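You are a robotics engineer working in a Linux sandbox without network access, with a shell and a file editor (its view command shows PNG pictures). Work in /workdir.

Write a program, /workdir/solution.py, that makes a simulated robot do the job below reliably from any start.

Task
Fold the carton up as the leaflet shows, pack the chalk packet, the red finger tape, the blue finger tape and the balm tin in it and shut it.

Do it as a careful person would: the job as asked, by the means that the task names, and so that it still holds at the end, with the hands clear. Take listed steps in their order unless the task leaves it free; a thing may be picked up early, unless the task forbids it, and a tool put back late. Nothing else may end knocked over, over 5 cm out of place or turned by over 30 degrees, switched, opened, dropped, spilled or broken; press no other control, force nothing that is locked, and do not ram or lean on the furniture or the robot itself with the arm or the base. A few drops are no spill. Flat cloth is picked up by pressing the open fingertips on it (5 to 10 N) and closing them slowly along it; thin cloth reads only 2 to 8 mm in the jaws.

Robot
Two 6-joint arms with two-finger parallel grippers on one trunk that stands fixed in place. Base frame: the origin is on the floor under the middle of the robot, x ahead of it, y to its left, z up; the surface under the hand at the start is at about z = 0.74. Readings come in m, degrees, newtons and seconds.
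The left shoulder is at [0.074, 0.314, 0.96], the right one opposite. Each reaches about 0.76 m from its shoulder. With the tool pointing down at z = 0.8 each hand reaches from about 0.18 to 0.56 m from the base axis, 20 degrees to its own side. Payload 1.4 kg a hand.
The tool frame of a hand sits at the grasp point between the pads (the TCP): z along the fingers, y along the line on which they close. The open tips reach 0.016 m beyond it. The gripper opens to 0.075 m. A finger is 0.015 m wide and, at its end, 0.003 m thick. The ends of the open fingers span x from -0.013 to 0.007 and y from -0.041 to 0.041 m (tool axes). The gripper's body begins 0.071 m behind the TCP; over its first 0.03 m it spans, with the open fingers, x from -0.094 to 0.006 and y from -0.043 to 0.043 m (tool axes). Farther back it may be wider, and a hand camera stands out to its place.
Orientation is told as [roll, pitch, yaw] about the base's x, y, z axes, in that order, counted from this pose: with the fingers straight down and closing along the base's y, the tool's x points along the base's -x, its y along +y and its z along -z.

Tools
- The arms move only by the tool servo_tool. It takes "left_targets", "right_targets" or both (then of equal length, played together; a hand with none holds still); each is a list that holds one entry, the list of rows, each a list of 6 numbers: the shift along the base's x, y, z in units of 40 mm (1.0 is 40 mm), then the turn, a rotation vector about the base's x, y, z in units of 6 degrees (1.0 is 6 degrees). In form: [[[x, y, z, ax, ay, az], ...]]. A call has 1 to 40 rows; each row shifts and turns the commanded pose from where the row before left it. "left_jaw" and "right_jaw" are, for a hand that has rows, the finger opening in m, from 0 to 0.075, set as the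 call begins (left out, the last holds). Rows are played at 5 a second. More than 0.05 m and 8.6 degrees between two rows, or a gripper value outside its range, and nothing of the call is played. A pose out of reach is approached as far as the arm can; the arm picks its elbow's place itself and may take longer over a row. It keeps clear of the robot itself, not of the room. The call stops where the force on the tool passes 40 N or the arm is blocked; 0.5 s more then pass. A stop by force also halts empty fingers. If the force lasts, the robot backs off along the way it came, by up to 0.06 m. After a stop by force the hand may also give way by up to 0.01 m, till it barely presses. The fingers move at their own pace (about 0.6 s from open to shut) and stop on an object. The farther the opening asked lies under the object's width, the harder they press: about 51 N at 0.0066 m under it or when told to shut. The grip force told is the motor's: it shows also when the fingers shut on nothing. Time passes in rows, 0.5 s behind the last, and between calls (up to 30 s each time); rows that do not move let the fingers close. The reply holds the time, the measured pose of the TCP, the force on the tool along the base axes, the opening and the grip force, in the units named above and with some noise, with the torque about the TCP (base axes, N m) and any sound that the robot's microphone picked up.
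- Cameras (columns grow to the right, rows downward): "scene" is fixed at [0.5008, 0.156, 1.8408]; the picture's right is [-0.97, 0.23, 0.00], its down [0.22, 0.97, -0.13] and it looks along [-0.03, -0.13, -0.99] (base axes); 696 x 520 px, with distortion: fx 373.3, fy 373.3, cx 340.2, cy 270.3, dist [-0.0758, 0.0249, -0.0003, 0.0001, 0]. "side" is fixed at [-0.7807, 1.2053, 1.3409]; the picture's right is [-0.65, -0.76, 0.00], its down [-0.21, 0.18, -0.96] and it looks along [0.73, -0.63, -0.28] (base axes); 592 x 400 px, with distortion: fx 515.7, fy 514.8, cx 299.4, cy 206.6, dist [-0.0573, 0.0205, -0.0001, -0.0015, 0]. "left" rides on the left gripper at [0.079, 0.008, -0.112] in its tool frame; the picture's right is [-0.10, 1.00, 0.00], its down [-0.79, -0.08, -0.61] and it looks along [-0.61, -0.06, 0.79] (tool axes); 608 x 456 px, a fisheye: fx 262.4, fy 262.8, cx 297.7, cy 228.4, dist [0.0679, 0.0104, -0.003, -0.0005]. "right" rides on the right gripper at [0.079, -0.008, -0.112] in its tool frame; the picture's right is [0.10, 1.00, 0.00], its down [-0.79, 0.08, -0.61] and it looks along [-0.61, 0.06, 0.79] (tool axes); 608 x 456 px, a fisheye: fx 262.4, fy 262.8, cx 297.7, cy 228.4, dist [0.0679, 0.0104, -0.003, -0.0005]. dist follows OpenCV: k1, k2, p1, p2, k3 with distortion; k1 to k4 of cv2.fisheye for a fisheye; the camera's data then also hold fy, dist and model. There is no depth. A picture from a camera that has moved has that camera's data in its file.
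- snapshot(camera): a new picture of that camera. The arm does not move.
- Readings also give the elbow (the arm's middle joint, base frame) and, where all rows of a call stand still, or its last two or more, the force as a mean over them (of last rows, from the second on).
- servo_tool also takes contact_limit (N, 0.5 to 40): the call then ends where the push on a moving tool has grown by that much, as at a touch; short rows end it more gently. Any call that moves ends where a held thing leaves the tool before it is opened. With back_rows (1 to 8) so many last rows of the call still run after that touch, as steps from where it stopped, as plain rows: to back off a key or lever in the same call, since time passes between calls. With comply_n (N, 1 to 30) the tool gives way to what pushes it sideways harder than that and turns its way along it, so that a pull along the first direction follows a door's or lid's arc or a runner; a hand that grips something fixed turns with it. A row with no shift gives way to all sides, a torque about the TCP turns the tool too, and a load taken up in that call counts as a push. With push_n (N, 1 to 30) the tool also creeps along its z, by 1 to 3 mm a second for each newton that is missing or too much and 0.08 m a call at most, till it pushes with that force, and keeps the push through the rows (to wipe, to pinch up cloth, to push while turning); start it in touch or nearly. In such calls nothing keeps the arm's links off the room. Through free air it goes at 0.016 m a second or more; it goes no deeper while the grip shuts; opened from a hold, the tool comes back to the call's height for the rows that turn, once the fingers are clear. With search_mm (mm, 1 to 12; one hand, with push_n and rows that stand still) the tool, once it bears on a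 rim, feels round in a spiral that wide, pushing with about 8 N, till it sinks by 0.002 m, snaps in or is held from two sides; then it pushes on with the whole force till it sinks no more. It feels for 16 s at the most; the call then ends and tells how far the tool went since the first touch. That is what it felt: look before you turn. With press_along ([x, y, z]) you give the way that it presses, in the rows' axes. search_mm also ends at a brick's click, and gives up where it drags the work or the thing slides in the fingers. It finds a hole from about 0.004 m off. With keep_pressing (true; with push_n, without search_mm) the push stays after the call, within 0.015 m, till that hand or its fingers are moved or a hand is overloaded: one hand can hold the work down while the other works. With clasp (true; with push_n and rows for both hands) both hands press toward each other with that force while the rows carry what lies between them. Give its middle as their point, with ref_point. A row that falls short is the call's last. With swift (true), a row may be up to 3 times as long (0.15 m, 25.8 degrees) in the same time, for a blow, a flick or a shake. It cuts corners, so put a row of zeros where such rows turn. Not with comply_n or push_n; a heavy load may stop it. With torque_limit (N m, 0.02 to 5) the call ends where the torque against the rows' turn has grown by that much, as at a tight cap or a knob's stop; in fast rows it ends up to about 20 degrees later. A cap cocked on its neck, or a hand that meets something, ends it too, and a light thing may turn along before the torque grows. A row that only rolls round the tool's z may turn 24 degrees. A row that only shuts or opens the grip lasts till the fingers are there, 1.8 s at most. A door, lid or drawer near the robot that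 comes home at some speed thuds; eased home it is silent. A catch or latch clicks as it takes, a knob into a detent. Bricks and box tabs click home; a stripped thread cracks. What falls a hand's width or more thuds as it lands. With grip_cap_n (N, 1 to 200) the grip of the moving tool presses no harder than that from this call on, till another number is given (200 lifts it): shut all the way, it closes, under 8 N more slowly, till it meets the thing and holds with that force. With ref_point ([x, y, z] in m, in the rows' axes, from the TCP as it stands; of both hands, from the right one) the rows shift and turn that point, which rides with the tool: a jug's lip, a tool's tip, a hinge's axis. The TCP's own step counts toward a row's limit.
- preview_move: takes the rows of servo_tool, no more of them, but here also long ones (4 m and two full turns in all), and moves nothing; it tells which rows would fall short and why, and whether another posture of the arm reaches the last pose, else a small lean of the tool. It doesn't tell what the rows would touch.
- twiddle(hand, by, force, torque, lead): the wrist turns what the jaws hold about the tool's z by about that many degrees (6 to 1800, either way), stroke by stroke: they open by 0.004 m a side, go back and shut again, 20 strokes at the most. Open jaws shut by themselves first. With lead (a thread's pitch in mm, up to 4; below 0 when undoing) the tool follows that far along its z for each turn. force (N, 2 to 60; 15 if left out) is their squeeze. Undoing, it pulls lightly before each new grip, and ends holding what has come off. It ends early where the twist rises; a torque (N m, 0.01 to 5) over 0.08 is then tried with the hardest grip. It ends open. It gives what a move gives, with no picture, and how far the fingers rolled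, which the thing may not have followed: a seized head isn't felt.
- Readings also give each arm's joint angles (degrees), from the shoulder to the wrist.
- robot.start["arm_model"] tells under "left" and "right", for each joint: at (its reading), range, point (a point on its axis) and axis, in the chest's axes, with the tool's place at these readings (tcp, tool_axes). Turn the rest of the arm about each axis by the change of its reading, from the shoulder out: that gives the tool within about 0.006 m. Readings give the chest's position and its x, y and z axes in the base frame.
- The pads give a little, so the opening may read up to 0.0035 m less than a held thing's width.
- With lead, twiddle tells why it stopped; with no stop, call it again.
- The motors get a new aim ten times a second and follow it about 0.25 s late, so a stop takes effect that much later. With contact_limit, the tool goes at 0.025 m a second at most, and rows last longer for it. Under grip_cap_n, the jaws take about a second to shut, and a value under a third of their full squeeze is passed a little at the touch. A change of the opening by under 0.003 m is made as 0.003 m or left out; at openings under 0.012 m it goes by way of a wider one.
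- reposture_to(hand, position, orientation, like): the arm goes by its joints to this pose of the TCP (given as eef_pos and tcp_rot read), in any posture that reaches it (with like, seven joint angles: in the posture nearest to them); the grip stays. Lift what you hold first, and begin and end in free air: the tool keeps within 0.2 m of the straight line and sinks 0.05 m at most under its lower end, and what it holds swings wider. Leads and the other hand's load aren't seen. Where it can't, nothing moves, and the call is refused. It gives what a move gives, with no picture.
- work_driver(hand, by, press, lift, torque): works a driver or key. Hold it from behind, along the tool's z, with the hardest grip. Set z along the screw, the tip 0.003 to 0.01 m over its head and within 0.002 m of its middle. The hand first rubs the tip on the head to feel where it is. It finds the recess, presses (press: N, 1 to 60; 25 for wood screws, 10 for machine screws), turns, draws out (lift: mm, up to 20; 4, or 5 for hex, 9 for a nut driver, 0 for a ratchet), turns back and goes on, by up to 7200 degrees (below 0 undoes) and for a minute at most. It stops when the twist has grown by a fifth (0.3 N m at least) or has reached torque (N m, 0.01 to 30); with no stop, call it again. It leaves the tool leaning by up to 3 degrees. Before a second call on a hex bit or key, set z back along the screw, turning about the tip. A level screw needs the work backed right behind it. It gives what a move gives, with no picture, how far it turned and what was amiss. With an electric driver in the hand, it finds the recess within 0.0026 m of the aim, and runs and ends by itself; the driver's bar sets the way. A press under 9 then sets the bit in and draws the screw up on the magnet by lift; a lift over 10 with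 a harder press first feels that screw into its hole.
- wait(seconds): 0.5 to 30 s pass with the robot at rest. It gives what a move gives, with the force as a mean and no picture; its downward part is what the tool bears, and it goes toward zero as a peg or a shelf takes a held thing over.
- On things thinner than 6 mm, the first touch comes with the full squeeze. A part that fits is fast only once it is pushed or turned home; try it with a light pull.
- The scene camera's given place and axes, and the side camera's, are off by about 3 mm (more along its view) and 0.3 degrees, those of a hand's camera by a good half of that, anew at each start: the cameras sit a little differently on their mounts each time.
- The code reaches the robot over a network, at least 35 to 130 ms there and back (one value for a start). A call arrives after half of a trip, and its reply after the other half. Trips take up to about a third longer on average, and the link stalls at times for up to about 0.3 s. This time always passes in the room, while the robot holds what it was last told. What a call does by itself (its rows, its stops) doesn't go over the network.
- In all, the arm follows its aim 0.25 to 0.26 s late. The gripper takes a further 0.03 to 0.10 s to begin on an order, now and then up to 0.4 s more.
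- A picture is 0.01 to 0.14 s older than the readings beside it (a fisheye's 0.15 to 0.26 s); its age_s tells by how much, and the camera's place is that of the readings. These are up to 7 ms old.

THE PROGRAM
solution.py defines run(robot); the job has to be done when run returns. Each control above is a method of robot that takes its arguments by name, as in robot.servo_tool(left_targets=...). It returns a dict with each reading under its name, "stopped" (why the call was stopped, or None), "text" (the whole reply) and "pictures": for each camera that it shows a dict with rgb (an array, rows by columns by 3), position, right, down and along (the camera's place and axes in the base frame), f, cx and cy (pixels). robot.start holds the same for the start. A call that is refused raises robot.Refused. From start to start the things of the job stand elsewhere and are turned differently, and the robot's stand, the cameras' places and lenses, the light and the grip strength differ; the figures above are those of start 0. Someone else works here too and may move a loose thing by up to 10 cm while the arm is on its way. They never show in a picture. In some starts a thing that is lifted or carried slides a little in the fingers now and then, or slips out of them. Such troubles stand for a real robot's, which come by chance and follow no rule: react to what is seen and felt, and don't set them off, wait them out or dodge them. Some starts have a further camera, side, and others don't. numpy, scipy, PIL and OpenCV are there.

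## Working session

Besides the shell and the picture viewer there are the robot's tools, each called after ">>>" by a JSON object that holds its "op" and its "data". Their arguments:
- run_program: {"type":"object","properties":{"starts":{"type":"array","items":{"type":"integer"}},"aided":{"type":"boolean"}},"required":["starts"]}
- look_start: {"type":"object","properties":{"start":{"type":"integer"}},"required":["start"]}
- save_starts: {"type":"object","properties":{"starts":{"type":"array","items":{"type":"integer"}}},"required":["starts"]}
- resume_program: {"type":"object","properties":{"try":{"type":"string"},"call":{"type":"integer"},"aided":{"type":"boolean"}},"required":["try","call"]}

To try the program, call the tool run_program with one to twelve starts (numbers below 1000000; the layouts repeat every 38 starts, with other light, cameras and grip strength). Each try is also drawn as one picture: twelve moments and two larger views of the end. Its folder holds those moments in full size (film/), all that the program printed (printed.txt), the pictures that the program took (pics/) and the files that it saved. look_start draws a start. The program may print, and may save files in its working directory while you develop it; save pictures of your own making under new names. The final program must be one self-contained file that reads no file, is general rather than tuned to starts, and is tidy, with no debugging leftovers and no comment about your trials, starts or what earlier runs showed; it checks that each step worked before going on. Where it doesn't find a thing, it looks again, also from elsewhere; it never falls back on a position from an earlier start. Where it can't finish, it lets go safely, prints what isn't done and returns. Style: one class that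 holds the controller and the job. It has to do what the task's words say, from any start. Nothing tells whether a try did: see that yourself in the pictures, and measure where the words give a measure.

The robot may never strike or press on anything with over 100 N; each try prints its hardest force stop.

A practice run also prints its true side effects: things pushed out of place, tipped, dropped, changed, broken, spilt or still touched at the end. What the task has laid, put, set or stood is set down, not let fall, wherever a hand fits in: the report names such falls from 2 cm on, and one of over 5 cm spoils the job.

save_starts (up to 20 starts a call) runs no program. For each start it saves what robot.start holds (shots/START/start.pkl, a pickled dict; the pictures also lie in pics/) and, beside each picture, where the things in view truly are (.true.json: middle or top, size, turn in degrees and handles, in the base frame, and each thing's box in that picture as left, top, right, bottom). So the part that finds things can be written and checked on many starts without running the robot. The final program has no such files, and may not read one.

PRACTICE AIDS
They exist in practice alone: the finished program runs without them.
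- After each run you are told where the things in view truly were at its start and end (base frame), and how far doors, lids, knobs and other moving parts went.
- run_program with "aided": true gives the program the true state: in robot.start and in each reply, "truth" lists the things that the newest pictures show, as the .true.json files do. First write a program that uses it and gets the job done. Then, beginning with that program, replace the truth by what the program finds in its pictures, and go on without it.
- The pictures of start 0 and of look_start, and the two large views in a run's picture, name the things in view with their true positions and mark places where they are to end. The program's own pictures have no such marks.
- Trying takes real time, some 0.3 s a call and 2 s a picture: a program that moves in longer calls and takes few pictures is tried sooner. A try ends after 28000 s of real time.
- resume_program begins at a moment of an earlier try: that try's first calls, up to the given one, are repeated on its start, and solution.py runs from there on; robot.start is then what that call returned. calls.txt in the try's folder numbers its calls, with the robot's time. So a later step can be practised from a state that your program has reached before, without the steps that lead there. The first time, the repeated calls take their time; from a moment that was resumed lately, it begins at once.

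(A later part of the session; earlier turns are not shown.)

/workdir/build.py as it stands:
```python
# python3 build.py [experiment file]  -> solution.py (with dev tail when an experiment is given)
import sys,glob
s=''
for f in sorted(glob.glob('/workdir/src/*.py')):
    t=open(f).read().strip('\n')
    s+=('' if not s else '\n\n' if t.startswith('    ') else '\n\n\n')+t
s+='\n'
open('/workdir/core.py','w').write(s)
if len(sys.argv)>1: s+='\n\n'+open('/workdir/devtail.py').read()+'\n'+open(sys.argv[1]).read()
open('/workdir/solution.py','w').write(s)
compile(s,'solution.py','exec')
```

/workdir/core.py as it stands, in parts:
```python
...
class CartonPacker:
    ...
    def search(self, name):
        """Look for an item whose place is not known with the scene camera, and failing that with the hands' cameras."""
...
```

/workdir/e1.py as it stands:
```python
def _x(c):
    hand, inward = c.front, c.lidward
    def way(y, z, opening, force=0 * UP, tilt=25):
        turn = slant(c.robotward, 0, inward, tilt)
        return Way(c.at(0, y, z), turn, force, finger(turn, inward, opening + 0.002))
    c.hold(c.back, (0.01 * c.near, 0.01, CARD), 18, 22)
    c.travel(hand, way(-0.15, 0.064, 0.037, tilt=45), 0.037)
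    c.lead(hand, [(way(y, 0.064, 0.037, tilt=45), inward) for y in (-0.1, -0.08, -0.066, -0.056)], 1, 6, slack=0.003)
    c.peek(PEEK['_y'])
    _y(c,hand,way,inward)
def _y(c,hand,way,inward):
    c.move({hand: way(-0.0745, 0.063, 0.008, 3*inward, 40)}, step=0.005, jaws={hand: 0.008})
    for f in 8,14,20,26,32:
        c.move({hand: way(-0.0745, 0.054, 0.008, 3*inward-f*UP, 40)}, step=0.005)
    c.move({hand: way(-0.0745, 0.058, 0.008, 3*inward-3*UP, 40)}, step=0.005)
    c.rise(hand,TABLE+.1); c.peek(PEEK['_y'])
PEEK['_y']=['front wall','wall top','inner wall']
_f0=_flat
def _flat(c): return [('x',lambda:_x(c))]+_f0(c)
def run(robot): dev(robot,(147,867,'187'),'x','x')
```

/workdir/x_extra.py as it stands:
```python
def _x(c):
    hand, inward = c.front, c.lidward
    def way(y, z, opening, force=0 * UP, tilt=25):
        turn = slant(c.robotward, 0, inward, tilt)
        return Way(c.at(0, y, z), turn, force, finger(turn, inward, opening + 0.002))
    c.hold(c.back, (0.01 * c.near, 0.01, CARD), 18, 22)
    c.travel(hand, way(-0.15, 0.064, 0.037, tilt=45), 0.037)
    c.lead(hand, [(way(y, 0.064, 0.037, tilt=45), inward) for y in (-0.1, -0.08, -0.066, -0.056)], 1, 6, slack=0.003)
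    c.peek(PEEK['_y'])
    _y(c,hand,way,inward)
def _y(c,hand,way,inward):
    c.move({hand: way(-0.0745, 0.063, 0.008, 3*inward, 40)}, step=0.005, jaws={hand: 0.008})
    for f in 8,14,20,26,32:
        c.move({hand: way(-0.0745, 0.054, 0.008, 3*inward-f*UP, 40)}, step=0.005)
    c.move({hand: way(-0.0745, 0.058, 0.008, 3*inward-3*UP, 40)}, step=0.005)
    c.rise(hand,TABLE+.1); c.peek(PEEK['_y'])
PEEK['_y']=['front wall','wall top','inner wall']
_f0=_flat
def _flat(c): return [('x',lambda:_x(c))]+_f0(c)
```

```bash
cd /workdir && cat src/c_arm.py; cat go.sh lg.sh mv.sh; cat devtail.py | head -80
```

```text
    # ------------------------------------------------------------------ the arms

    def make_arm(self, hand):
        start = self.robot.start
        model = start["arm_model"][hand]
        origin, chest = np.array(start["chest position"]), np.array(start["chest axes"]).T
        return SimpleNamespace(
            zero=np.radians(model["at"])[JOINTS], limits=np.radians(model["range"])[JOINTS],
            points=np.array(model["point"])[JOINTS] @ chest.T + origin,
            axes=np.array([unit(chest @ model["axis"][j]) for j in JOINTS]),
            tcp=chest @ model["tcp"] + origin, turn=square(chest @ np.array(model["tool_axes"]).T),
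            error=np.zeros(len(ARM_ERROR)), droop=np.zeros(6), post=None)

    def chain(self, hand, q):
        """By the told model: TCP, tool axes, Jacobian, and the joints' places and axes."""
        arm = self.arms[hand]
        turn, shift, points, axes = np.eye(3), np.zeros(3), [], []
        for point, axis, step in zip(arm.points, arm.axes, spin(arm.axes * (q - arm.zero)[:, None])):
            points.append(turn @ point + shift)
            axes.append(turn @ axis)
            shift = shift + turn @ (point - step @ point)
            turn = turn @ step
        tcp, points, axes = turn @ arm.tcp + shift, np.array(points), np.array(axes)
        return tcp, turn @ arm.turn, np.vstack([np.cross(axes, tcp - points).T, axes.T]), points, axes

    def true_pose(self, hand, q, error=None):
        """Where the tool truly is when the joints read q."""
        e = self.arms[hand].error if error is None else error
        tcp, turn, _, points, axes = self.chain(hand, q)
        centres = np.vstack([(points[1:4] + points[2:5]) / 2, points[4], tcp + turn @ [-0.044, 0, -0.1]])
        mass = np.cumsum(LINK_MASS[::-1])[::-1]
        moment = np.cumsum((centres * LINK_MASS[:, None])[::-1], 0)[::-1] - mass[:, None] * points[1:]
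        weight = (axes[1:] * np.cross(moment, -9.81 * UP)).sum(1)[:4] - [9, 5, 0.5, 0]
        tcp, turn, _, points, _ = self.chain(hand, q + e[:6] + np.r_[0, e[6:10] * weight, 0])
        tcp = tcp + e[15:17] @ (points[2:4] - points[1:3])
        tilt = spin(np.r_[e[13:15], 0])
        return points[0] + tilt @ (tcp - points[0]) + e[10:13] - self.arms[hand].bias @ e[:6], tilt @ turn

    def elbow(self, hand, q):
        """The elbow's bend as it is read, or as it truly is if that is less."""
        arm = self.arms[hand]
        shoulder, joint, wrist = self.chain(hand, q + arm.error[:6])[3][1:4]
        upper, fore = np.linalg.norm([joint - shoulder, wrist - joint], axis=1)
        spans = np.linalg.norm([wrist - shoulder, wrist - shoulder - arm.bias @ arm.error[:6]], axis=1)
        read, true = np.arccos(np.clip((spans ** 2 - upper ** 2 - fore ** 2) / (2 * upper * fore), -1, 1))
        return q[2] + min(0, true - read)

    def solve(self, hand, tcp, turn, q):
        """The joint readings near q that truly give this pose, or None if it is out of reach."""
        limits = self.arms[hand].limits
        for _ in range(50):
            here, axes = self.true_pose(hand, q)
            miss = np.r_[tcp - here, 0.2 * between(axes, turn)]
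            if np.linalg.norm(miss) < 2e-4:
                return q
            jacobian = self.chain(hand, q)[2] * np.repeat([1, 0.2], 3)[:, None]
            step = np.linalg.solve(jacobian.T @ jacobian + 1e-5 * np.eye(6), jacobian.T @ miss)
            q = np.clip(q + step * min(1, 0.4 / np.abs(step).max()), limits[:, 0] + 0.05, limits[:, 1] - 0.05)
        return None

    def posture(self, hand, way):
        """The usual, elbow-up joint angles for a point of a path, or None."""
        foot = self.arms[hand].points[0]
        heading = np.arctan2(way.at[1] - foot[1], way.at[0] - foot[0])
        first = self.arms[hand].axes[0, 2] * heading
        return self.solve(hand, way.at - way.turn @ way.spot, way.turn,
                          np.r_[first, np.radians([30, 100, 30, 90, 0])])

    def clear_of_room(self, way):
        """Whether the hand keeps off the wall, the stock and the leaflet, which leans back from its foot."""
        points = hull(way)
        cells = np.rint((points[points[:, 2] < TABLE + STOCK_HEIGHT] - TABLE_GRID[0, 0])[:, :2] / 0.005).astype(int)
        shadow = points[:, :2] - (points[:, 2:] - TABLE) * X[:2]
        return (points[:, 1].min() > self.wall + 0.005
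                and not self.stock[tuple(cells.clip(0, np.subtract(self.stock.shape, 1)).T)].any()
                and np.linalg.norm(shadow[:, None] - self.leaflet[:, :2], axis=2).min(initial=1) > 0.004)

    def hindrance(self, hand, ways, elbow=40):
        """What keeps the arm from following the ways in comfort: "reach", "body", or None."""
        arm, q, rows = self.arms[hand], self.posture(hand, ways[0]), []
        tcp, turn = self.chain(hand, arm.command)[:2]
        for way in ways:
            q = None if q is None else self.solve(hand, way.at - way.turn @ way.spot, way.turn, q)
            if q is None or self.elbow(hand, q) < np.radians(elbow) or not self.clear_of_room(way):
                return "reach"
            command = q + way.force @ self.lever(hand, q, way.spot) * (1 / STIFFNESS + FLEX)
            if np.minimum(command - arm.limits[:, 0], arm.limits[:, 1] - command).min() < np.radians(4):
                return "reach"
            to, axes = self.chain(hand, command)[:2]
            to = to - CHEST_MARGIN * X * (to[0] < 0.35)
            if (to + GRIPPER_CORNERS @ axes.T)[:, 0].min() < CHEST_FRONT:
                return "body"
            rows.append(np.r_[(to - tcp) / 0.04, np.degrees(between(turn, axes)) / 6].tolist())
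            tcp, turn = to, axes
        text = self.call("preview_move", **{hand + "_targets": [rows]})["text"]
        return None if "would fall" not in text else "body" if "robot's body" in text else "reach"

    def choose(self, hand, plans, elbow=40):
        """The first of the plans (each a list of ways) that suits the arm."""
        hindrances = []
        for ways in plans:
            hindrances.append(self.hindrance(hand, ways, elbow))
            if not hindrances[-1]:
                return ways
        raise OutOfReach(hand, 0.016 if "body" in hindrances else -0.016)

    def joints(self, hand):
        """The joint readings, sharpened by the finer reading of the tool's pose."""
        q = np.radians(self.now[hand + "_joint angles"])[JOINTS]
        tcp, turn, jacobian, _, _ = self.chain(hand, q)
        read = Rotation.from_euler("xyz", self.now[hand + "_tcp_rot"], degrees=True).as_matrix() @ DOWN
        miss = np.r_[self.now[hand + "_eef_pos"] - tcp, between(turn, read)]
        return q + np.clip(0.5 * np.linalg.lstsq(jacobian, miss, rcond=1e-2)[0], -0.002, 0.002)

    def load(self, hand):
        """The joint torques that go into pushing on something."""
        arm = self.arms[hand]
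        return STIFFNESS * (arm.command - self.joints(hand) - FRICTION * arm.heading - arm.droop)

    def pose(self, hand):
        return self.true_pose(hand, self.joints(hand) - FLEX * self.load(hand))

    def place_of(self, hand, spot=TIP):
        tcp, turn = self.pose(hand)
        return tcp + turn @ spot

    def lever(self, hand, q, spot):
        """The Jacobian of a spot of the tool."""
        _, turn, jacobian, _, _ = self.chain(hand, q + self.arms[hand].error[:6])
        return jacobian[:3] + np.cross(jacobian[3:].T, turn @ spot).T

    def push(self, hand, spot=TIP):
        """The force with which the spot pushes, told mostly by the joints with least friction."""
        weight = 1 / (FRICTION * STIFFNESS)
        lever = self.lever(hand, self.joints(hand), spot)
        return np.linalg.lstsq(lever.T * weight[:, None], self.load(hand) * weight, rcond=None)[0]

    def aim(self, hand, spot=TIP):
        """The last point of the hand's path."""
        tcp, turn = self.true_pose(hand, self.arms[hand].goal)
        return Way(tcp + turn @ spot, turn, self.arms[hand].force, spot)

    def width(self, hand):
        return self.now[hand + "_width"]

    def call(self, control, **arguments):
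        try:
            reply = getattr(self.robot, control)(**arguments)
        except self.robot.Refused as refusal:
            raise Fault(f"{control} was refused: {refusal}") from refusal
        if "left_eef_pos" in reply:
            self.now = reply
        self.clicks += sum(heard.count("click") for heard in re.findall(r"heard:.*", reply["text"]))
        return reply

    def take_over(self, hand):
        """Plan on from where the arm reads, as the robot does after a stop."""
        arm = self.arms[hand]
        arm.goal = arm.command = self.joints(hand)
        arm.heading, arm.force, arm.spot, arm.post = np.zeros(6), np.zeros(3), TIP, None

    def line(self, hand, ways, step, degrees):
        """Rows (joints, force, spot) along straight lines through the ways; joints bridge what is out of reach."""
        q, last = self.arms[hand].goal, self.aim(hand, ways[0].spot)
        rows, skipped = [np.r_[q, last.force, last.spot]], 0
        for way in ways:
            turn = between(last.turn, way.turn)
            count = int(np.ceil(max(np.linalg.norm(way.at - last.at) / step, 1e-3,
                                    np.degrees(np.linalg.norm(turn)) / degrees,
                                    np.linalg.norm(way.force - last.force) / 3)))
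            for part in np.arange(1, count + 1) / count:
                at, force, spot = (last[k] + part * (way[k] - last[k]) for k in (0, 2, 3))
                axes = spin(turn * part) @ last.turn
                q = (self.posture(hand, Way(at, axes, spot=spot)) if skipped
                     else self.solve(hand, at - axes @ spot, axes, rows[-1][:6]))
                if q is not None and self.elbow(hand, q) > STRAIGHT_ELBOW:
                    rows += list(np.linspace(rows[-1], np.r_[q, force, spot], skipped + 2)[1:])
                    skipped = 0
                elif part < 1:
                    skipped += 1
                else:
                    raise Fault(f"the {hand} hand cannot reach {at.round(3)}")
            last = way
        return rows[1:]

    def move(self, paths, step=0.02, degrees=5, jaws=None, cap=None):
        """Move one hand or both along their ways, by at most `step` and `degrees` a row."""
        self.play({hand: self.line(hand, [ways] if isinstance(ways, Way) else ways, step, degrees)
                   for hand, ways in paths.items()}, jaws, cap)

    def grip(self, hand, opening, cap=None, rows=5):
        arm = self.arms[hand]
        self.play({hand: [np.r_[arm.goal, arm.force, arm.spot]] * rows}, {hand: opening}, cap, ease=False)

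    def play(self, plans, jaws=None, cap=None, ease=True):
        """Play planned rows; the command leads them by what friction, droop and the push will take."""
        commands, ends = {}, {}
        longest = max(len(plan) for plan in plans.values())
        beat = np.arange(longest + 3 if ease and longest > 1 else longest)
        pace = np.minimum(1, np.minimum((beat + 1) / 2.5, (len(beat) - beat) / 4)) if ease else np.ones(longest)
        for hand, plan in plans.items():
            arm = self.arms[hand]
            plan = np.array([np.r_[arm.goal, arm.force, arm.spot]] + list(plan))
            along = np.cumsum(pace) / pace.sum() * (len(plan) - 1)
            plan = np.stack([np.interp(along, np.arange(len(plan)), column) for column in plan.T], 1)
            goal, heading, commands[hand] = arm.goal, arm.heading, []
            for q, force, spot in zip(plan[:, :6], plan[:, 6:9], plan[:, 9:]):
                heading, goal = np.clip(heading + (q - goal) / np.radians(0.15), -1, 1), q
                command = (q + FRICTION * heading + arm.droop
                           + force @ self.lever(hand, q, spot) * (1 / STIFFNESS + FLEX))
                commands[hand].append(np.clip(command, arm.limits[:, 0] + 0.02, arm.limits[:, 1] - 0.02))
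            ends[hand] = dict(goal=goal, heading=heading, force=force, spot=spot, post=None)
        extras = {hand + "_jaw": float(np.clip(opening, 0, JAW)) for hand, opening in (jaws or {}).items()}
        self.send(commands, dict(extras, grip_cap_n=cap) if cap else extras)
        for hand, end in ends.items():
            vars(self.arms[hand]).update(end)

    def rows(self, hand, commands):
        """The rows of servo_tool that lead through these commanded joint angles."""
        poses = [self.chain(hand, q)[:2] for q in [self.arms[hand].command, *commands]]
        return np.array([np.r_[(b[0] - a[0]) / 0.04, np.degrees(between(a[1], b[1])) / 6]
                         for a, b in zip(poses, poses[1:])])

    def send(self, commands, extras):
        """Send commanded joint angles to the robot, as many at a time as it takes."""
        hands, stops = list(commands), 0
        todo = np.array(list(commands.values()))
        while todo.shape[1]:
            rows = np.array([self.rows(hand, part) for hand, part in zip(hands, todo)])
            size = np.maximum(np.linalg.norm(rows[..., :3], axis=2) / 1.2, np.linalg.norm(rows[..., 3:], axis=2) / 1.4)
            split = size.max(0).astype(int) + 1
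            count = np.searchsorted(np.cumsum(split), 40, side="right")
            rows = np.repeat(rows[:, :count] / split[:count, None], split[:count], axis=1)
            order = {hand + "_targets": [part.tolist()] for hand, part in zip(hands, rows)}
            if np.abs(rows).max() > 1e-6 and "would fall" in self.call("preview_move", **order)["text"]:
                raise Fault("a move would fall short")
            stopped = self.call("servo_tool", **order, **extras)["stopped"]
            if not stopped:
                for hand, part in zip(hands, todo):
                    self.arms[hand].command = part[count - 1]
                todo = todo[:, count:]
                continue
            # A stop halts both arms where they are. Carry on from there if card has only slid between the
            # fingers, or if an arm that hangs askew counts as blocked although it has arrived.
            self.lost |= set(HANDS)
            stops += 1
            where = re.search(r"row (\d+) \((\w+) hand", stopped)
            if not where or stops > 4 or not re.search("held thing left|blocked", stopped):
                raise Stopped(stopped)
            todo = todo[:, np.searchsorted(np.cumsum(split), int(where[1])):]
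            todo = np.array([todo[hands.index(hand)] if hand in hands else
                             np.tile(self.arms[hand].command, (todo.shape[1], 1)) for hand in HANDS])
            hands = list(HANDS)
            if "blocked" in stopped:
                if abs(todo[hands.index(where[2]), 0] - self.joints(where[2])).max() > 4 * DEGREE:
                    raise Stopped(stopped)
                todo[hands.index(where[2]), 0] = self.joints(where[2])
            for hand in HANDS:
                self.arms[hand].command = self.joints(hand)

    def find_command(self, hand):
        """After a stop, tell the robot anew, in free air, which pose the hand is commanded to."""
        tcp, turn = self.chain(hand, self.arms[hand].command)[:2]
        angles = Rotation.from_matrix(turn @ DOWN.T).as_euler("xyz", degrees=True)
        self.call("reposture_to", hand=hand, position=tcp.tolist(), orientation=angles.tolist(),
                  like=list(self.now[hand + "_joint angles"]))
        self.lost.discard(hand)

    def lead(self, hand, steps, force, most, slack=0.006):
        """Push something along the steps, (way, direction), with whatever force it turns out to take."""
        for way, direction in steps:
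            for _ in range(4):
                self.move({hand: way._replace(force=way.force + force * direction)}, step=0.01)
                lag = (way.at - self.place_of(hand, way.spot)) @ direction
                give = (direction @ self.lever(hand, self.arms[hand].goal, way.spot)) ** 2 @ (1 / STIFFNESS + FLEX)
                spent, force = force == most, np.clip(force + 0.7 * lag / give, 0, most)
                if lag < slack or spent:
                    break
        return force
#!/bin/bash
# go.sh FIRST LAST [RUN CALL [START]]   (FIRST/LAST may be -)
cd /workdir; F=$([ "$1" = - ] && echo None || echo "'$1'"); L=$([ "$2" = - ] && echo None || echo "'$2'")
cat x_extra.py > e1.py 2>/dev/null
echo "def run(robot): dev(robot,$([ -n "$3" ] && echo "($3,$4,'${5:-*}')" || echo None),$F,$L)" >> e1.py
python3 build.py e1.py
#!/bin/bash
# lg.sh nLines [run [start]]   (G=pattern filters)
cd /workdir; R=$(printf %03d ${2:-$((10#$(ls runs|tail -1|cut -c1-3)))})
for D in runs/${R}_start${3:-*}; do echo $D
sed -E 's/\. +/ /g; s/\.\]/]/g; s/\[ +/[/g; s/ +\]/]/g; s/ +/ /g; s/array//g; s/\b0\.([0-9])/.\1/g' $D/log.txt | grep -E "${G:-.}" | cut -c1-${W:-230} | tail -n $1; done
#!/bin/bash
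# mv.sh FROM TO [run [start]]
cd /workdir; R=$(printf %03d ${3:-$((10#$(ls runs|tail -1|cut -c1-3)))})
awk -v a=$1 -v b=$2 '$1>=a&&$1<=b' runs/${R}_start${4:-*}/moves.txt | sed -E 's/\. +/ /g; s/\.\]/]/g; s/\[ +/[/g; s/ +\]/]/g; s/ +/ /g; s/-0([] ])/0\1/g; s/\b0\.([0-9])/.\1/g'
import pickle, os, glob, traceback, time as _time
np.set_printoptions(precision=3,suppress=True,linewidth=200)
def _name(n): return n[7:].replace('lid flap','flap').replace('lid wing','wing')
def _ab(n): return ''.join(w[0] for w in n.split())
_SKIP=('robot','f','inside')
class Dev(CartonPacker):
    """Logs, saves pictures and states; the truth (if aided) is only logged."""
    def __init__(s,robot,res=None):
        s.f=open('log.txt','w'); s.k=0; s.truth=[]; s.ang={}; s.tplace=None; s.off=np.zeros(2); s.t0=_time.time(); s.stage=''
        if res:
            d=glob.glob(f'/workdir/runs/{res[0]:03d}_start{res[2]}')[0]; s.__dict__.update(pickle.load(open(glob.glob(f'{d}/st_{res[1]:04d}*.pkl')[0],'rb'))); s.robot=robot; s.t0=_time.time()
            s.misses=0; s.__dict__.setdefault('locked',[]); s.__dict__.setdefault('stock',np.zeros(TABLE_GRID.shape[:2],bool))
            if hasattr(s,'far_bench'): s.plan_work(); del s.far_bench
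            for h,A in s.arms.items():
                if not hasattr(A,'bias'): A.bias=s.chain(h,TRUE_POSTURE)[2][:3]; A.error[10:13]+=A.bias@A.error[:6]; A.press=26
        else: super().__init__(robot)
    def log(s,*a): print(s.k,*a,file=s.f,flush=True)
    def mark(s,name):
        s.log('####',name,f"t={s.now['time']:.0f} real={_time.time()-s.t0:.0f}"); pickle.dump({k:v for k,v in vars(s).items() if k not in _SKIP},open(f'st_{s.k:04d}.pkl','wb'))
    def call(s,control,**a):
        s.k+=1; r=super().call(control,**a)
        if control=='preview_move':
            if 'would fall' in r['text']: s.short=' '.join(r['text'].split())[:200]; print(s.k,s.short,file=open('short.txt','a'))
        else: print(s.k,control,r['text'],file=open('texts.txt','a'))
        if r.get('stopped'): s.log('!! STOP',r['stopped'])
        for l in re.findall('heard:.*',r['text']): s.log('   SOUND',l)
        if control=='snapshot':
            c=a['camera']; s.file=f'p{s.k:04d}{c[:2]}'; cv2.imwrite(s.file+'.png',r['pictures'][c]['rgb'][...,::-1]); s.truth=r.get('truth') or []
            s.pic={k:v for k,v in r['pictures'][c].items() if k!='rgb'}
            s.ang.update({_name(t['name']):t['now'] for t in s.truth if 'now' in t})
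            for t in s.truth:
                if t['name']=='carton': s.tplace=np.r_[t['centre'][:2],t['yaw']]; s.ttilt=t['tilt']
        return r
    def view(s,camera):
        v=super().view(camera)
        pickle.dump(dict(c=camera,view={k:x for k,x in vars(v).items() if k!='colour'},table=s.table_colour[camera],seed=1,truth=s.truth,ang=s.ang,tplace=s.tplace,place=s.place,folds=s.folds,items=s.items,
            q=s.joints(camera)-FLEX*s.load(camera) if camera in HANDS else None,pose=s.pose(camera) if camera in HANDS else None),open(s.file+'.pkl','wb'))
        return v
    def fit(s,*a,**k):
        r=super().fit(*a,**k); s.quality=0,r[2]; return r
    def note(s,view,unsure):
        pickle.dump(unsure,open(s.file+'.uns','wb'))
        try: super().note(view,unsure)
        finally:
            o=f'  {s.file[-2:]} {s.place[:2].round(3)} {s.place[2]:.1f} q={s.quality[1]:.2f}'
            if s.tplace is not None: o+=f' e={np.r_[(s.place[:2]-s.tplace[:2]-s.off)*1e3,wrap(s.place[2]-s.tplace[2])].round(1)}'+(f' TILT{s.ttilt}' if s.ttilt>1 else '')
            seen={_name(t['name']) for t in s.truth if 'now' in t}
            s.log(o,*[f"{_ab(p)}={s.folds[p]:.0f}"+(f'/{s.ang[p]:.0f}' if p in seen else '') for p in PARTS if p in unsure or p in seen and abs(s.ang[p]-s.folds[p])>5])
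    def survey(s):
        super().survey()
        if s.tplace is not None: s.off=s.place[:2]-s.tplace[:2]
        s.log('survey',s.place,'off',s.off*1e3,f'edge {s.edge:.3f} wall {s.wall:.3f}',{k[:4]:v.round(2) for k,v in s.items.items()})
    def plan_work(s):
        super().plan_work(); s.log(f'foot {s.foot:.3f} bench',s.bench,s.first_bench)
    def calibrate(s,hand,sp):
        r=super().calibrate(hand,sp); s.log('calibrated',hand,r,np.degrees(s.arms[hand].error[:6]).round(1),(s.arms[hand].error[[10,11,12,17,18,19]]*1e3).round(1)); return r
    def find_item(s,view,name,*a):
        r=super().find_item(view,name,*a); e=''
        T=[t for t in s.truth if t['name'] in name]
        if T and r[1] is not None:
            t=min(T,key=lambda t:np.linalg.norm(t['centre'][:2]-r[1][:2])); e=f"e={((r[1][:2]-t['centre'][:2]-s.off)*1e3).round()} z={t['centre'][2]} tilt={t['tilt']}"
        if view.fisheye: s.log('   item',name[:4],f'{r[0]:.2f}',r[1],e)
        return r
    def recover(s):
        import sys; x=sys.exc_info()[1]
        if x: s.log('!! FAULT',repr(x),[(f.name,f.lineno) for f in traceback.extract_tb(x.__traceback__)][1:],getattr(s,'short','') if 'short' in str(x) or 'too ' in str(x) else '')
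        super().recover()
    def steps(s):
        def logged(f):
            try: f()
            except Exception as x: s.log('EXC',[(f.name,f.lineno) for f in traceback.extract_tb(x.__traceback__)],repr(x)); raise
        return [(n,lambda f=f:logged(f)) for n,f in super().steps()]
    def search(s,name):
        if name not in s.items: s.log(' > search',name)
        super().search(name)
    def play(s,plans,*a,**k):
        super().play(plans,*a,**k)
        for h in plans:
            A=s.arms[h]; print(s.k,h[0],int(A.force.any()),*np.degrees(A.goal-s.joints(h)).round(2),*A.heading.round(1),*np.degrees(A.goal).round(),*np.degrees(A.goal-(plans[h][-2][:6] if len(plans[h])>1 else A.goal)).round(2),file=open('joints.txt','a'))
            t=s.arms[h].spot; w=s.aim(h,t); p=s.place_of(h,t); q=p
```

```bash
cd /workdir && cp solution.py good_150.py && sed -n 80,140p devtail.py; cat src/g_pack.py | head -150; tail -5 runs/150_start303/calls.txt; ls runs/150_start303/pics | wc -l; ls runs/150_start303/pics | tail -12
```

```text
            t=s.arms[h].spot; w=s.aim(h,t); p=s.place_of(h,t); q=p
            if s.place is not None: q=about(UP,-s.place[2])@(p-np.r_[s.place[:2],TABLE])
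            print(s.k,h[0],(q*1e3).round(),'err',((p-w.at)*1e3).round(1),'dr',np.degrees(between(w.turn,s.pose(h)[1])).round(),'F',s.push(h,t).round(),'w',round(s.width(h)*1e3,1),'g',s.now[h+'_gripper_force'],file=open('moves.txt','a'))
        import sys; f=sys._getframe(1); names=[]
        while f: names.append(f.f_code.co_name); f=f.f_back
        if s.truth and set(names)&set(PEEK) and 'travel' not in names and 'rise' not in names:
            s.peek(PEEK[(set(names)&set(PEEK)).pop()])
    def peek(s,parts):
        seen=set(); keep=s.file
        for cam in 'scene',s.back,s.front:
            if not set(parts)<=seen: s.call('snapshot',camera=cam); seen|={_name(t['name']) for t in s.truth if 'now' in t}
        s.file=keep; s.log('      ~',*[f"{_ab(p)}={s.ang[p]:.0f}" for p in parts if p in seen],f'tilt{s.ttilt}' if s.ttilt>1 else '')
PEEK={'close_lid':['back wall','lid','flap','left wing','right wing']}
def _traced(name,marks):
    def f(s,*a,**k):
        if marks: s.mark(name+' '+' '.join(str(x) for x in a if isinstance(x,(str,int))))
        else: s.log(' >',name,*[x if isinstance(x,str) else round(float(x),3) for x in a if isinstance(x,(str,int,float))])
        return getattr(CartonPacker,name)(s,*a,**k)
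    setattr(Dev,name,f)
for _n in 'make_room bring roll_front fold_side fold_ear right_side fold_front crease_wing crease_flap fold_back pack_item shut'.split(): _traced(_n,True)
for _n in 'start_fold swing start_ear squeeze_ear lift_front press_wall_top lift_lid push_back_wall set_aside draw_near carry close_lid press_lid'.split(): _traced(_n,False)
def _flat(c):
    n=lambda:c.near
    return [('get_bearings',c.get_bearings),('make_room',c.make_room),('far',lambda:c.fold_side(-n())),('bring',lambda:c.bring(max(c.bench[0],c.edge+.114))),('near',lambda:c.fold_side(n())),
      ('be1',lambda:(c.bring_back(),c.withdraw(c.front),c.fold_ear(c.back,n()))),('be2',lambda:c.fold_ear(c.back,-n())),('fe1',lambda:(c.withdraw(c.back),c.fold_ear(c.front,n()))),('fe2',lambda:c.fold_ear(c.front,-n())),
      ('rs1',lambda:c.right_side(-n())),('rs2',lambda:c.right_side(n())),('front',c.fold_front),('w1',lambda:c.crease_wing(-n())),('w2',lambda:c.crease_wing(n())),('flap',lambda:(c.bring_back(),c.crease_flap())),('back',c.fold_back)]+[(k[:4].strip(),lambda k=k:c.pack_item(k)) for k in ITEMS]+[('shut',c.shut)]
def dev(robot,res=None,first=None,last=None):
    c=Dev(robot,res)
    try:
        if not first and not last: c.work()
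        else:
            L=_flat(c); names=[k for k,_ in L]
            for k,f in L[names.index(first or names[0]):names.index(last or names[-1])+1]: f()
        c.mark('end')
    except Exception as x: c.log('EXC',[(f.name,f.lineno) for f in traceback.extract_tb(x.__traceback__)],repr(x))
    c.call('snapshot',camera='scene'); c.log('truth',{_ab(k):round(v) for k,v in c.ang.items()})
    # ------------------------------------------------------------------ the things

    def in_the_way(self, name, point):
        """Whether the item, at this point, would be under the blank on its route, or under a hand that reaches far."""
        room = ITEMS[name].radius + 0.045
        for place in self.route:
            x, y = (about(UP, -place[2]) @ np.r_[point[:2] - place[:2], 0])[:2]
            if np.hypot(max(0, abs(x) - 0.135), max(0, y - 0.31, -0.17 - y)) < room:
                return True
        return any(np.linalg.norm((place + 0.17 * self.homeward(ITEMS[other].hand, place) - point)[:2]) < room
                   for other, place in self.items.items() if other != name and self.distance(other) > 0.64)

    def make_room(self):
        """Set aside the things that lie where the carton is to be slid and folded, and slide it there."""
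        self.route = [self.place + np.r_[self.first_bench[:2] - self.place[:2], wrap(self.bench[2] - self.place[2])] * part
                      for part in np.linspace(0.2, 1, 5)] + [self.bench]
        for name in sorted(ITEMS, key=self.distance):
            self.clear_away(name)
        self.bring(self.first_bench[0])
        self.route = [self.bench]

    def clear_away(self, name):
        def look():
            self.search(name)
            if self.in_the_way(name, self.items[name]):
                self.close_look(name)

        self.persist(f"the {name} cannot be moved out of the way", look,
                     lambda: not self.in_the_way(name, self.items[name]), lambda _: self.set_aside(name), 5)

    def distance(self, name):
        """How far the item lies from its arm's foot."""
        return np.linalg.norm(self.items.get(name, TABLE_MIDDLE)[:2] - self.arms[ITEMS[name].hand].points[0, :2])

    def search(self, name):
        """Look for an item whose place is not known with the scene camera, and failing that with the hands' cameras."""
        if name not in self.items:
            self.find_items(self.overview(), [name])
        for (hand, side), y, x in product(HANDS.items(), (0.34, 0.18), (0.3, 0.47)):
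            if name not in self.items:
                self.withdraw(self.other(hand))
                self.travel(hand, Way(np.array([x, side * y, TABLE + 0.17]), slant(-X, 20)), JAW)
                self.find_items([self.view(hand)], [name])
        if name not in self.items:
            raise Fault(f"the {name} is nowhere to be seen")

    def grasps(self, name, lean, skews):
        """The ways of taking the item, with this lean, that keep the hand off the other things."""
        item, place = ITEMS[name], self.items[name]
        homeward = self.homeward(item.hand, place)
        if item.round:
            cameras = [about(UP, angle) @ homeward for angle in (0, 30, -30, 60, -60, 90, -90)]
        else:
            lengthwise = about(UP, place[2]) @ X
            cameras = [about(UP, skew) @ lengthwise * sign for skew in skews for sign in (1, -1)]
            cameras = [camera for camera in cameras if camera @ homeward > -0.3]
        point = np.r_[place[:2], TABLE + 0.006]
        stretch = ramp(lean, 44, 54)       # at full stretch the fingertips take the item short of its middle
        ways = [Way(point + stretch * (camera * item.radius * 0.48 + UP * 0.006), slant(camera, lean)) for camera in cameras]
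        return [way for way in ways if self.spares(name, way)]

    def spares(self, name, way):
        """Whether the low parts of the hand stay clear of the other items."""
        low = hull(way)[hull(way)[:, 2] < TABLE + 0.045, :2]
        return all(np.linalg.norm(low - place[:2], axis=1).min() > ITEMS[other].radius + 0.012
                   for other, place in self.items.items() if other != name)

    def reachable(self, hand, way):
        return not self.hindrance(hand, [raised(way, TABLE + 0.055), way], elbow=28)

    def close_look(self, name):
        """Find the item anew from just over it; someone may have moved it."""
        hand = ITEMS[name].hand
        self.withdraw(self.other(hand))
        for _ in range(3):
            self.search(name)
            place = self.items[name]
            cameras = [about(UP, angle) @ self.homeward(hand, place) for angle in (0, 50, -50, 90, -90)]
            over = (Way(np.r_[place[:2], TABLE + 0.09] + camera * short, slant(camera, lean)) for camera in cameras
                    for lean, short in ((10, 0), (0, -0.03), (25, 0.01), (35, 0.04), (45, 0.08), (45, 0.16)))
            self.travel(hand, self.choose(hand, ([way] for way in over))[0], JAW)
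            seen = self.find_item(self.view(hand), name, place, 0.13, 0.002)[1]
            if seen is None:
                del self.items[name]
                continue
            self.items[name] = seen
            self.stock &= ~self.covered()
            if np.linalg.norm((seen - place)[:2]) < 0.04:
                return
        raise Fault(f"the {name} is not to be seen from close by")

    def carry(self, name, take, put):
        """Take the item at one point of a path and set it down at another, or else back where it was."""
        hand = ITEMS[name].hand

        def held():
            return 0.04 < self.width(hand) < 0.058

        def set_down(way):
            self.rise(hand, TABLE + 0.03)
            for step in self.lifted(hand, way, self.clearance(self.aim(hand).at, way.at)), way:
                if held():
                    self.travel(hand, step)
            if held():
                self.items[name] = np.r_[way.at[:2], np.degrees(np.arctan2(way.turn[1, 1], way.turn[0, 1])) + 90]
            self.grip(hand, self.width(hand) + 0.011 if held() else JAW, cap=200, rows=4)
            self.rise(hand, TABLE + 0.07)

        self.travel(hand, take, JAW)
        if self.place_of(hand)[2] > take.at[2] + 0.005:       # an outstretched arm sticks on its way down
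            self.move({hand: take._replace(force=-3 * UP)})
            if self.place_of(hand)[2] > take.at[2] + 0.009:
                raise Fault(f"a finger has come down on the {name}")
        self.grip(hand, 0, cap=9, rows=7)
        for way in put, put, take, take:
            try:
                return set_down(way)
            except Fault as fault:
                print("Trying again:", fault)
                for each in self.lost:
                    self.take_over(each)
        raise Fault(f"the {name} cannot be set down")

    def free_spots(self, name):
        """Places on the bare table, in easy reach and out of the way, nearest to the item first."""
        hand = ITEMS[name].hand
        bare = shrunk(self.ground, 19)
        spots = TABLE_GRID[::3, ::3][bare[::3, ::3]]
        reach = np.linalg.norm((spots - self.arms[hand].points[0])[:, :2], axis=1)
        spots = spots[(reach < 0.53) & (spots[:, 0] > 0.33) & (spots[:, 1] > self.wall + 0.08)]
        for other, place in self.items.items():
            if other != name:
                spots = spots[np.linalg.norm(spots[:, :2] - place[:2], axis=1) > ITEMS[other].radius + 0.075]
        spots = spots[np.argsort(np.linalg.norm(spots[:, :2] - self.items[name][:2], axis=1))]
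        return [spot for spot in spots
                if not any(self.in_the_way(name, spot + 0.012 * way) for way in (X, Y, -X, -Y))][:40:4]

    def set_aside(self, name):
        """Move the item to a free spot, from where it is easily taken."""
        hand, spots = ITEMS[name].hand, self.free_spots(name)
        takes = ((way, lean) for skews, lean in product(([0], [12, -12], [24, -24]), (5, 20, 35, 44, 48, 51, 54))
                 for way in self.grasps(name, lean, skews) if self.reachable(hand, way))
        take = None
        for take, lean in takes:
            for spot in spots:
                put = Way(spot + (take.at[2] - TABLE - 0.001) * UP, slant(self.homeward(hand, spot), lean))
                if self.spares(name, put) and self.reachable(hand, put):
                    return self.carry(name, take, put)
        if take:
            raise Fault(f"the {name} cannot be set aside")
1908 2018.6 s snapshot
1909 2019.7 s preview_move
1910 2021.5 s servo_tool
1911 2021.5 s preview_move
1912 2024.1 s servo_tool
268
925_left.json
925_left.png
930_left.json
930_left.png
948_left.json
948_left.png
953_left.json
953_left.png
972_left.json
972_left.png
977_left.json
977_left.png
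```

```bash
cd /workdir && echo > x_extra.py; ./go.sh - - ; ls runs/150_start303/pics/*.png | sed 's/.*\///' | sort -n | tail -14 | tr '\n' ' '; python3 - <<'E'
import cv2,glob,numpy as np,re
fs=sorted(glob.glob('/workdir/runs/150_start303/pics/*.png'),key=lambda f:int(re.search(r'/(\d+)_[a-z]+\.png',f)[1]))
fs=[f for f in fs if 'left' in f][-7:-3]
print(fs)
im=[cv2.imread(f) for f in fs]
cv2.imwrite('/workdir/v.png',np.vstack([np.hstack(im[:2]),np.hstack(im[2:])]))
E
```

```text
1547_left.png 1574_left.png 1585_right.png 1594_right.png 1623_right.png 1628_right.png 1637_right.png 1669_right.png 1680_left.png 1739_left.png 1799_left.png 1858_left.png 1916_left.png 1975_left.png ['/workdir/runs/150_start303/pics/1574_left.png', '/workdir/runs/150_start303/pics/1680_left.png', '/workdir/runs/150_start303/pics/1739_left.png', '/workdir/runs/150_start303/pics/1799_left.png']
```

View /workdir/v.png

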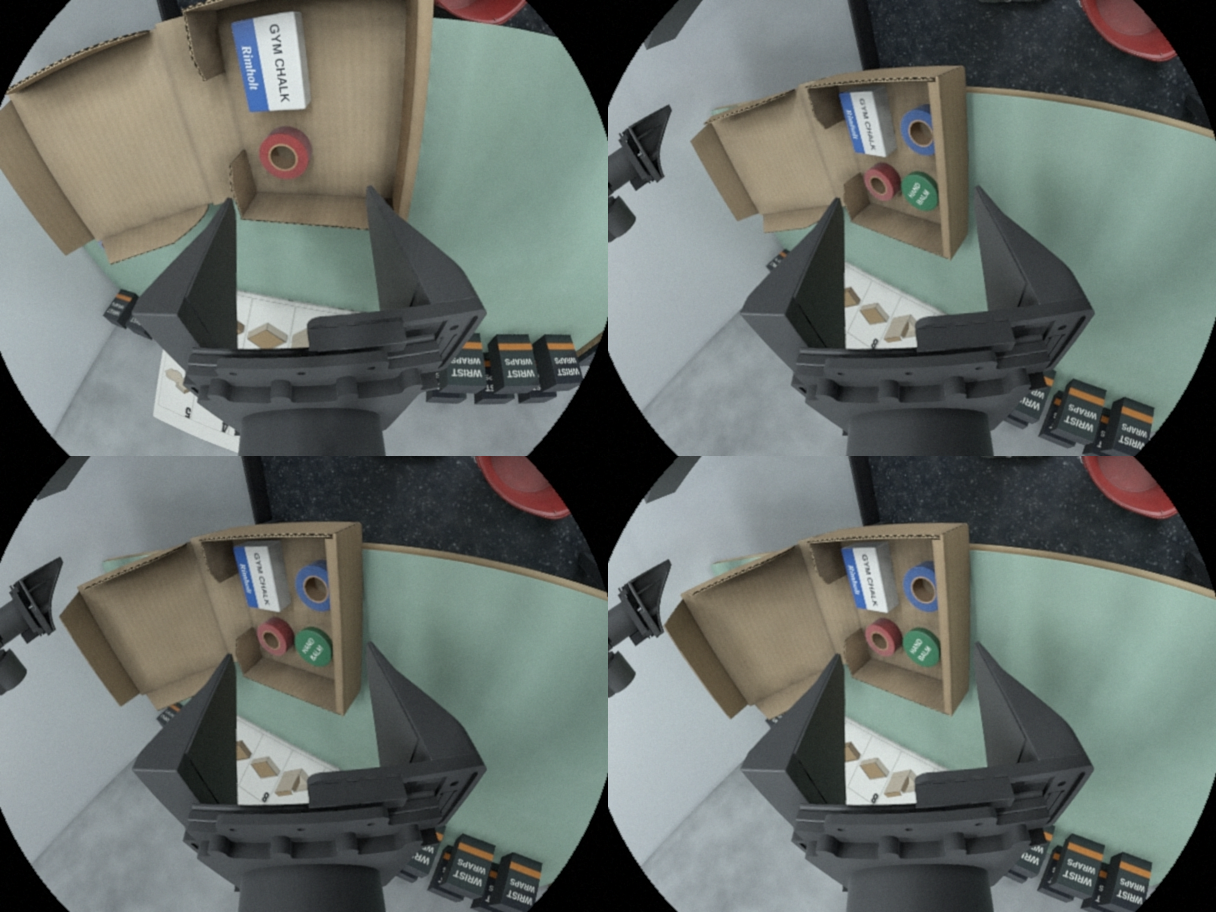

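>>> {"op": "run_program", "data": {"starts": [301,303], "aided": true}}

```text
start 301: the program ran to its end; ended at 1704 s after 1559 calls; force stops 1, the hardest at 40 N; side effects: none; picture: runs/151_start301/film.png
truly, at the start (base frame, m): carton middle [0.439, 0.134, 0.741], turned -180.0 degrees; chalk packet middle [0.459, 0.399, 0.752], turned 58.0 degrees; carton inside top [0.439, 0.133, 0.743], turned -180.0 degrees; finger tape middle [0.362, 0.501, 0.75], turned 177.0 degrees; finger tape middle [0.577, -0.361, 0.75], turned -14.0 degrees; balm tin middle [0.629, -0.209, 0.75], turned 49.0 degrees; carton right front ear middle [0.318, 0.241, 0.741], turned to -0.0 degrees (shut 90.0, open 0.0); carton inner wall middle [0.438, 0.296, 0.741], turned to 0.0 degrees (shut 90.0, open 0.0); carton wall top middle [0.438, 0.269, 0.741], turned to -0.0 degrees (shut 90.0, open 0.0); carton front wall middle [0.439, 0.241, 0.741], turned to -0.0 degrees (shut 90.0, open 0.0); carton right side middle [0.318, 0.134, 0.741], turned to 0.0 degrees (shut 90.0, open 0.0); carton left front ear middle [0.56, 0.243, 0.741], turned to -0.0 degrees (shut 90.0, open 0.0); carton left side middle [0.56, 0.135, 0.741], turned to 0.0 degrees (shut 90.0, open 0.0); carton right back ear middle [0.319, 0.028, 0.741], turned to 0.0 degrees (shut 90.0, open 0.0); carton back wall middle [0.44, 0.028, 0.741], turned to -0.0 degrees (shut 90.0, open 0.0); wrist wrap pack middle [0.67, 0.4, 0.79], turned -90.0 degrees
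truly, at the end (base frame, m): carton middle [0.384, 0.049, 0.741], turned 178.0 degrees; chalk packet middle [0.34, 0.021, 0.755], turned -1.0 degrees; carton inside top [0.384, 0.047, 0.743], turned 178.0 degrees; finger tape middle [0.425, 0.019, 0.753], turned 64.0 degrees; finger tape middle [0.344, 0.083, 0.753], turned 79.0 degrees; balm tin middle [0.423, 0.079, 0.753], turned 128.0 degrees; carton lid flap middle [0.377, -0.204, 0.869], turned to 58.1 degrees (shut 90.0, open 0.0); carton right lid wing middle [0.287, -0.129, 0.826], turned to 90.1 degrees (shut 90.0, open 0.0); carton lid middle [0.379, -0.139, 0.809], turned to -1.7 degrees (shut 90.0, open 0.0); carton right front ear middle [0.319, 0.129, 0.766], turned to 89.6 degrees (shut 90.0, open 0.0); carton wall top middle [0.386, 0.127, 0.791], turned to 89.5 degrees (shut 90.0, open 0.0); carton front wall middle [0.386, 0.131, 0.766], turned to 89.4 degrees (shut 90.0, open 0.0); carton inner wall middle [0.386, 0.123, 0.766], turned to 89.7 degrees (shut 90.0, open 0.0); carton left lid wing middle [0.47, -0.134, 0.826], turned to 92.8 degrees (shut 90.0, open 0.0); carton left front ear middle [0.453, 0.125, 0.766], turned to 89.6 degrees (shut 90.0, open 0.0); carton right side middle [0.287, 0.051, 0.766], turned to 89.8 degrees (shut 90.0, open 0.0)
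truly, parts that move: carton right front ear turns from 90 (shut) to 0 (open) degrees: -0 at the start, -72.2 to 165.4 on the way, 89.6 at the end; carton inner wall turns from 90 (shut) to 0 (open) degrees: 0 at the start, -0.3 to 110 on the way, 89.7 at the end; carton wall top turns from 90 (shut) to 0 (open) degrees: -0 at the start, -0 to 97.7 on the way, 89.5 at the end; carton front wall turns from 90 (shut) to 0 (open) degrees: -0 at the start, -0.1 to 90.6 on the way, 89.4 at the end; carton right side turns from 90 (shut) to 0 (open) degrees: 0 at the start, 0 to 158.8 on the way, 89.8 at the end; carton left front ear turns from 90 (shut) to 0 (open) degrees: -0 at the start, -37.6 to 166.4 on the way, 89.6 at the end; carton left side turns from 90 (shut) to 0 (open) degrees: 0 at the start, 0 to 148.8 on the way, 90.1 at the end; carton right back ear turns from 90 (shut) to 0 (open) degrees: 0 at the start, -72.2 to 162.9 on the way, 85.1 at the end
Trying again: stopped in row 4 (left hand): the force on the tool passed its limit at 40 N (the readings are from after the stop); the commanded pose is now the measured one
Trying again: the work is too far for the left hand
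Trying again: the work is too far for the left hand
Trying again: the work is too far for the left hand
Trying again: the work is too far for the left hand
Trying again: the work is too far for the left hand
Gave up: the lid does not stay shut. Not done: shutting the lid

start 303: the program ran to its end; ended at 2027 s after 2158 calls; force stops 0; side effects: none; picture: runs/151_start303/film.png
truly, at the start (base frame, m): carton middle [0.514, 0.051, 0.741], turned 148.0 degrees; chalk packet middle [0.718, 0.278, 0.752], turned -12.0 degrees; carton inside top [0.513, 0.05, 0.743], turned 148.0 degrees; finger tape middle [0.608, 0.305, 0.75], turned 66.0 degrees; finger tape middle [0.657, -0.414, 0.75], turned 23.0 degrees; balm tin middle [0.423, -0.341, 0.75], turned 50.0 degrees; carton right lid wing middle [0.309, -0.07, 0.741], turned to 0.0 degrees (shut 90.0, open 0.0); carton lid flap middle [0.355, -0.207, 0.741], turned to 0.0 degrees (shut 90.0, open 0.0); carton lid middle [0.405, -0.125, 0.741], turned to -0.0 degrees (shut 90.0, open 0.0); carton right back ear middle [0.356, 0.025, 0.741], turned to 0.0 degrees (shut 90.0, open 0.0); carton back wall middle [0.458, -0.039, 0.741], turned to -0.0 degrees (shut 90.0, open 0.0); carton left lid wing middle [0.498, -0.186, 0.741], turned to 0.0 degrees (shut 90.0, open 0.0); carton left back ear middle [0.561, -0.102, 0.741], turned to 0.0 degrees (shut 90.0, open 0.0); carton right side middle [0.411, 0.115, 0.741], turned to 0.0 degrees (shut 90.0, open 0.0); carton left side middle [0.617, -0.013, 0.741], turned to 0.0 degrees (shut 90.0, open 0.0); carton right front ear middle [0.468, 0.206, 0.741], turned to -0.0 degrees (shut 90.0, open 0.0)
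truly, at the end (base frame, m): carton middle [0.42, 0.064, 0.741], turned 177.0 degrees; chalk packet middle [0.378, 0.034, 0.755], turned -2.0 degrees; carton inside top [0.42, 0.063, 0.743], turned 177.0 degrees; finger tape middle [0.459, 0.03, 0.753], turned -26.0 degrees; finger tape middle [0.383, 0.106, 0.753], turned 122.0 degrees; balm tin middle [0.461, 0.094, 0.753], turned 143.0 degrees; carton right front ear middle [0.357, 0.146, 0.765], turned to 89.6 degrees (shut 90.0, open 0.0); carton wall top middle [0.424, 0.143, 0.791], turned to 89.5 degrees (shut 90.0, open 0.0); carton front wall middle [0.424, 0.146, 0.766], turned to 89.4 degrees (shut 90.0, open 0.0); carton inner wall middle [0.424, 0.139, 0.766], turned to 89.7 degrees (shut 90.0, open 0.0); carton right side middle [0.324, 0.069, 0.766], turned to 91.1 degrees (shut 90.0, open 0.0); carton right lid wing middle [0.323, -0.036, 0.86], turned to 89.7 degrees (shut 90.0, open 0.0); carton lid middle [0.414, -0.059, 0.854], turned to 34.2 degrees (shut 90.0, open 0.0); carton left front ear middle [0.491, 0.139, 0.766], turned to 89.6 degrees (shut 90.0, open 0.0); carton lid flap middle [0.414, -0.053, 0.943], turned to 56.4 degrees (shut 90.0, open 0.0); carton back wall middle [0.415, -0.033, 0.76], turned to 48.8 degrees (shut 90.0, open 0.0)
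truly, parts that move: carton right lid wing turns from 90 (shut) to 0 (open) degrees: 0 at the start, 0 to 172 on the way, 89.7 at the end; carton lid flap turns from 90 (shut) to 0 (open) degrees: 0 at the start, 0 to 110.9 on the way, 56.4 at the end; carton lid turns from 90 (shut) to 0 (open) degrees: -0 at the start, -1.4 to 51.2 on the way, 34.2 at the end; carton right back ear turns from 90 (shut) to 0 (open) degrees: 0 at the start, -71.1 to 170.4 on the way, 92.8 at the end; carton back wall turns from 90 (shut) to 0 (open) degrees: -0 at the start, -0.1 to 90.9 on the way, 48.8 at the end; carton left lid wing turns from 90 (shut) to 0 (open) degrees: 0 at the start, 0 to 172 on the way, 76.6 at the end; carton left back ear turns from 90 (shut) to 0 (open) degrees: 0 at the start, -25.3 to 166.7 on the way, 88.6 at the end; carton right side turns from 90 (shut) to 0 (open) degrees: 0 at the start, 0 to 158.5 on the way, 91.1 at the end
Trying again: the lid is caught
Trying again: the lid is caught
Trying again: the lid is caught
Trying again: the lid is caught
Trying again: the lid is caught
Gave up: the lid does not stay shut. Not done: shutting the lid
```

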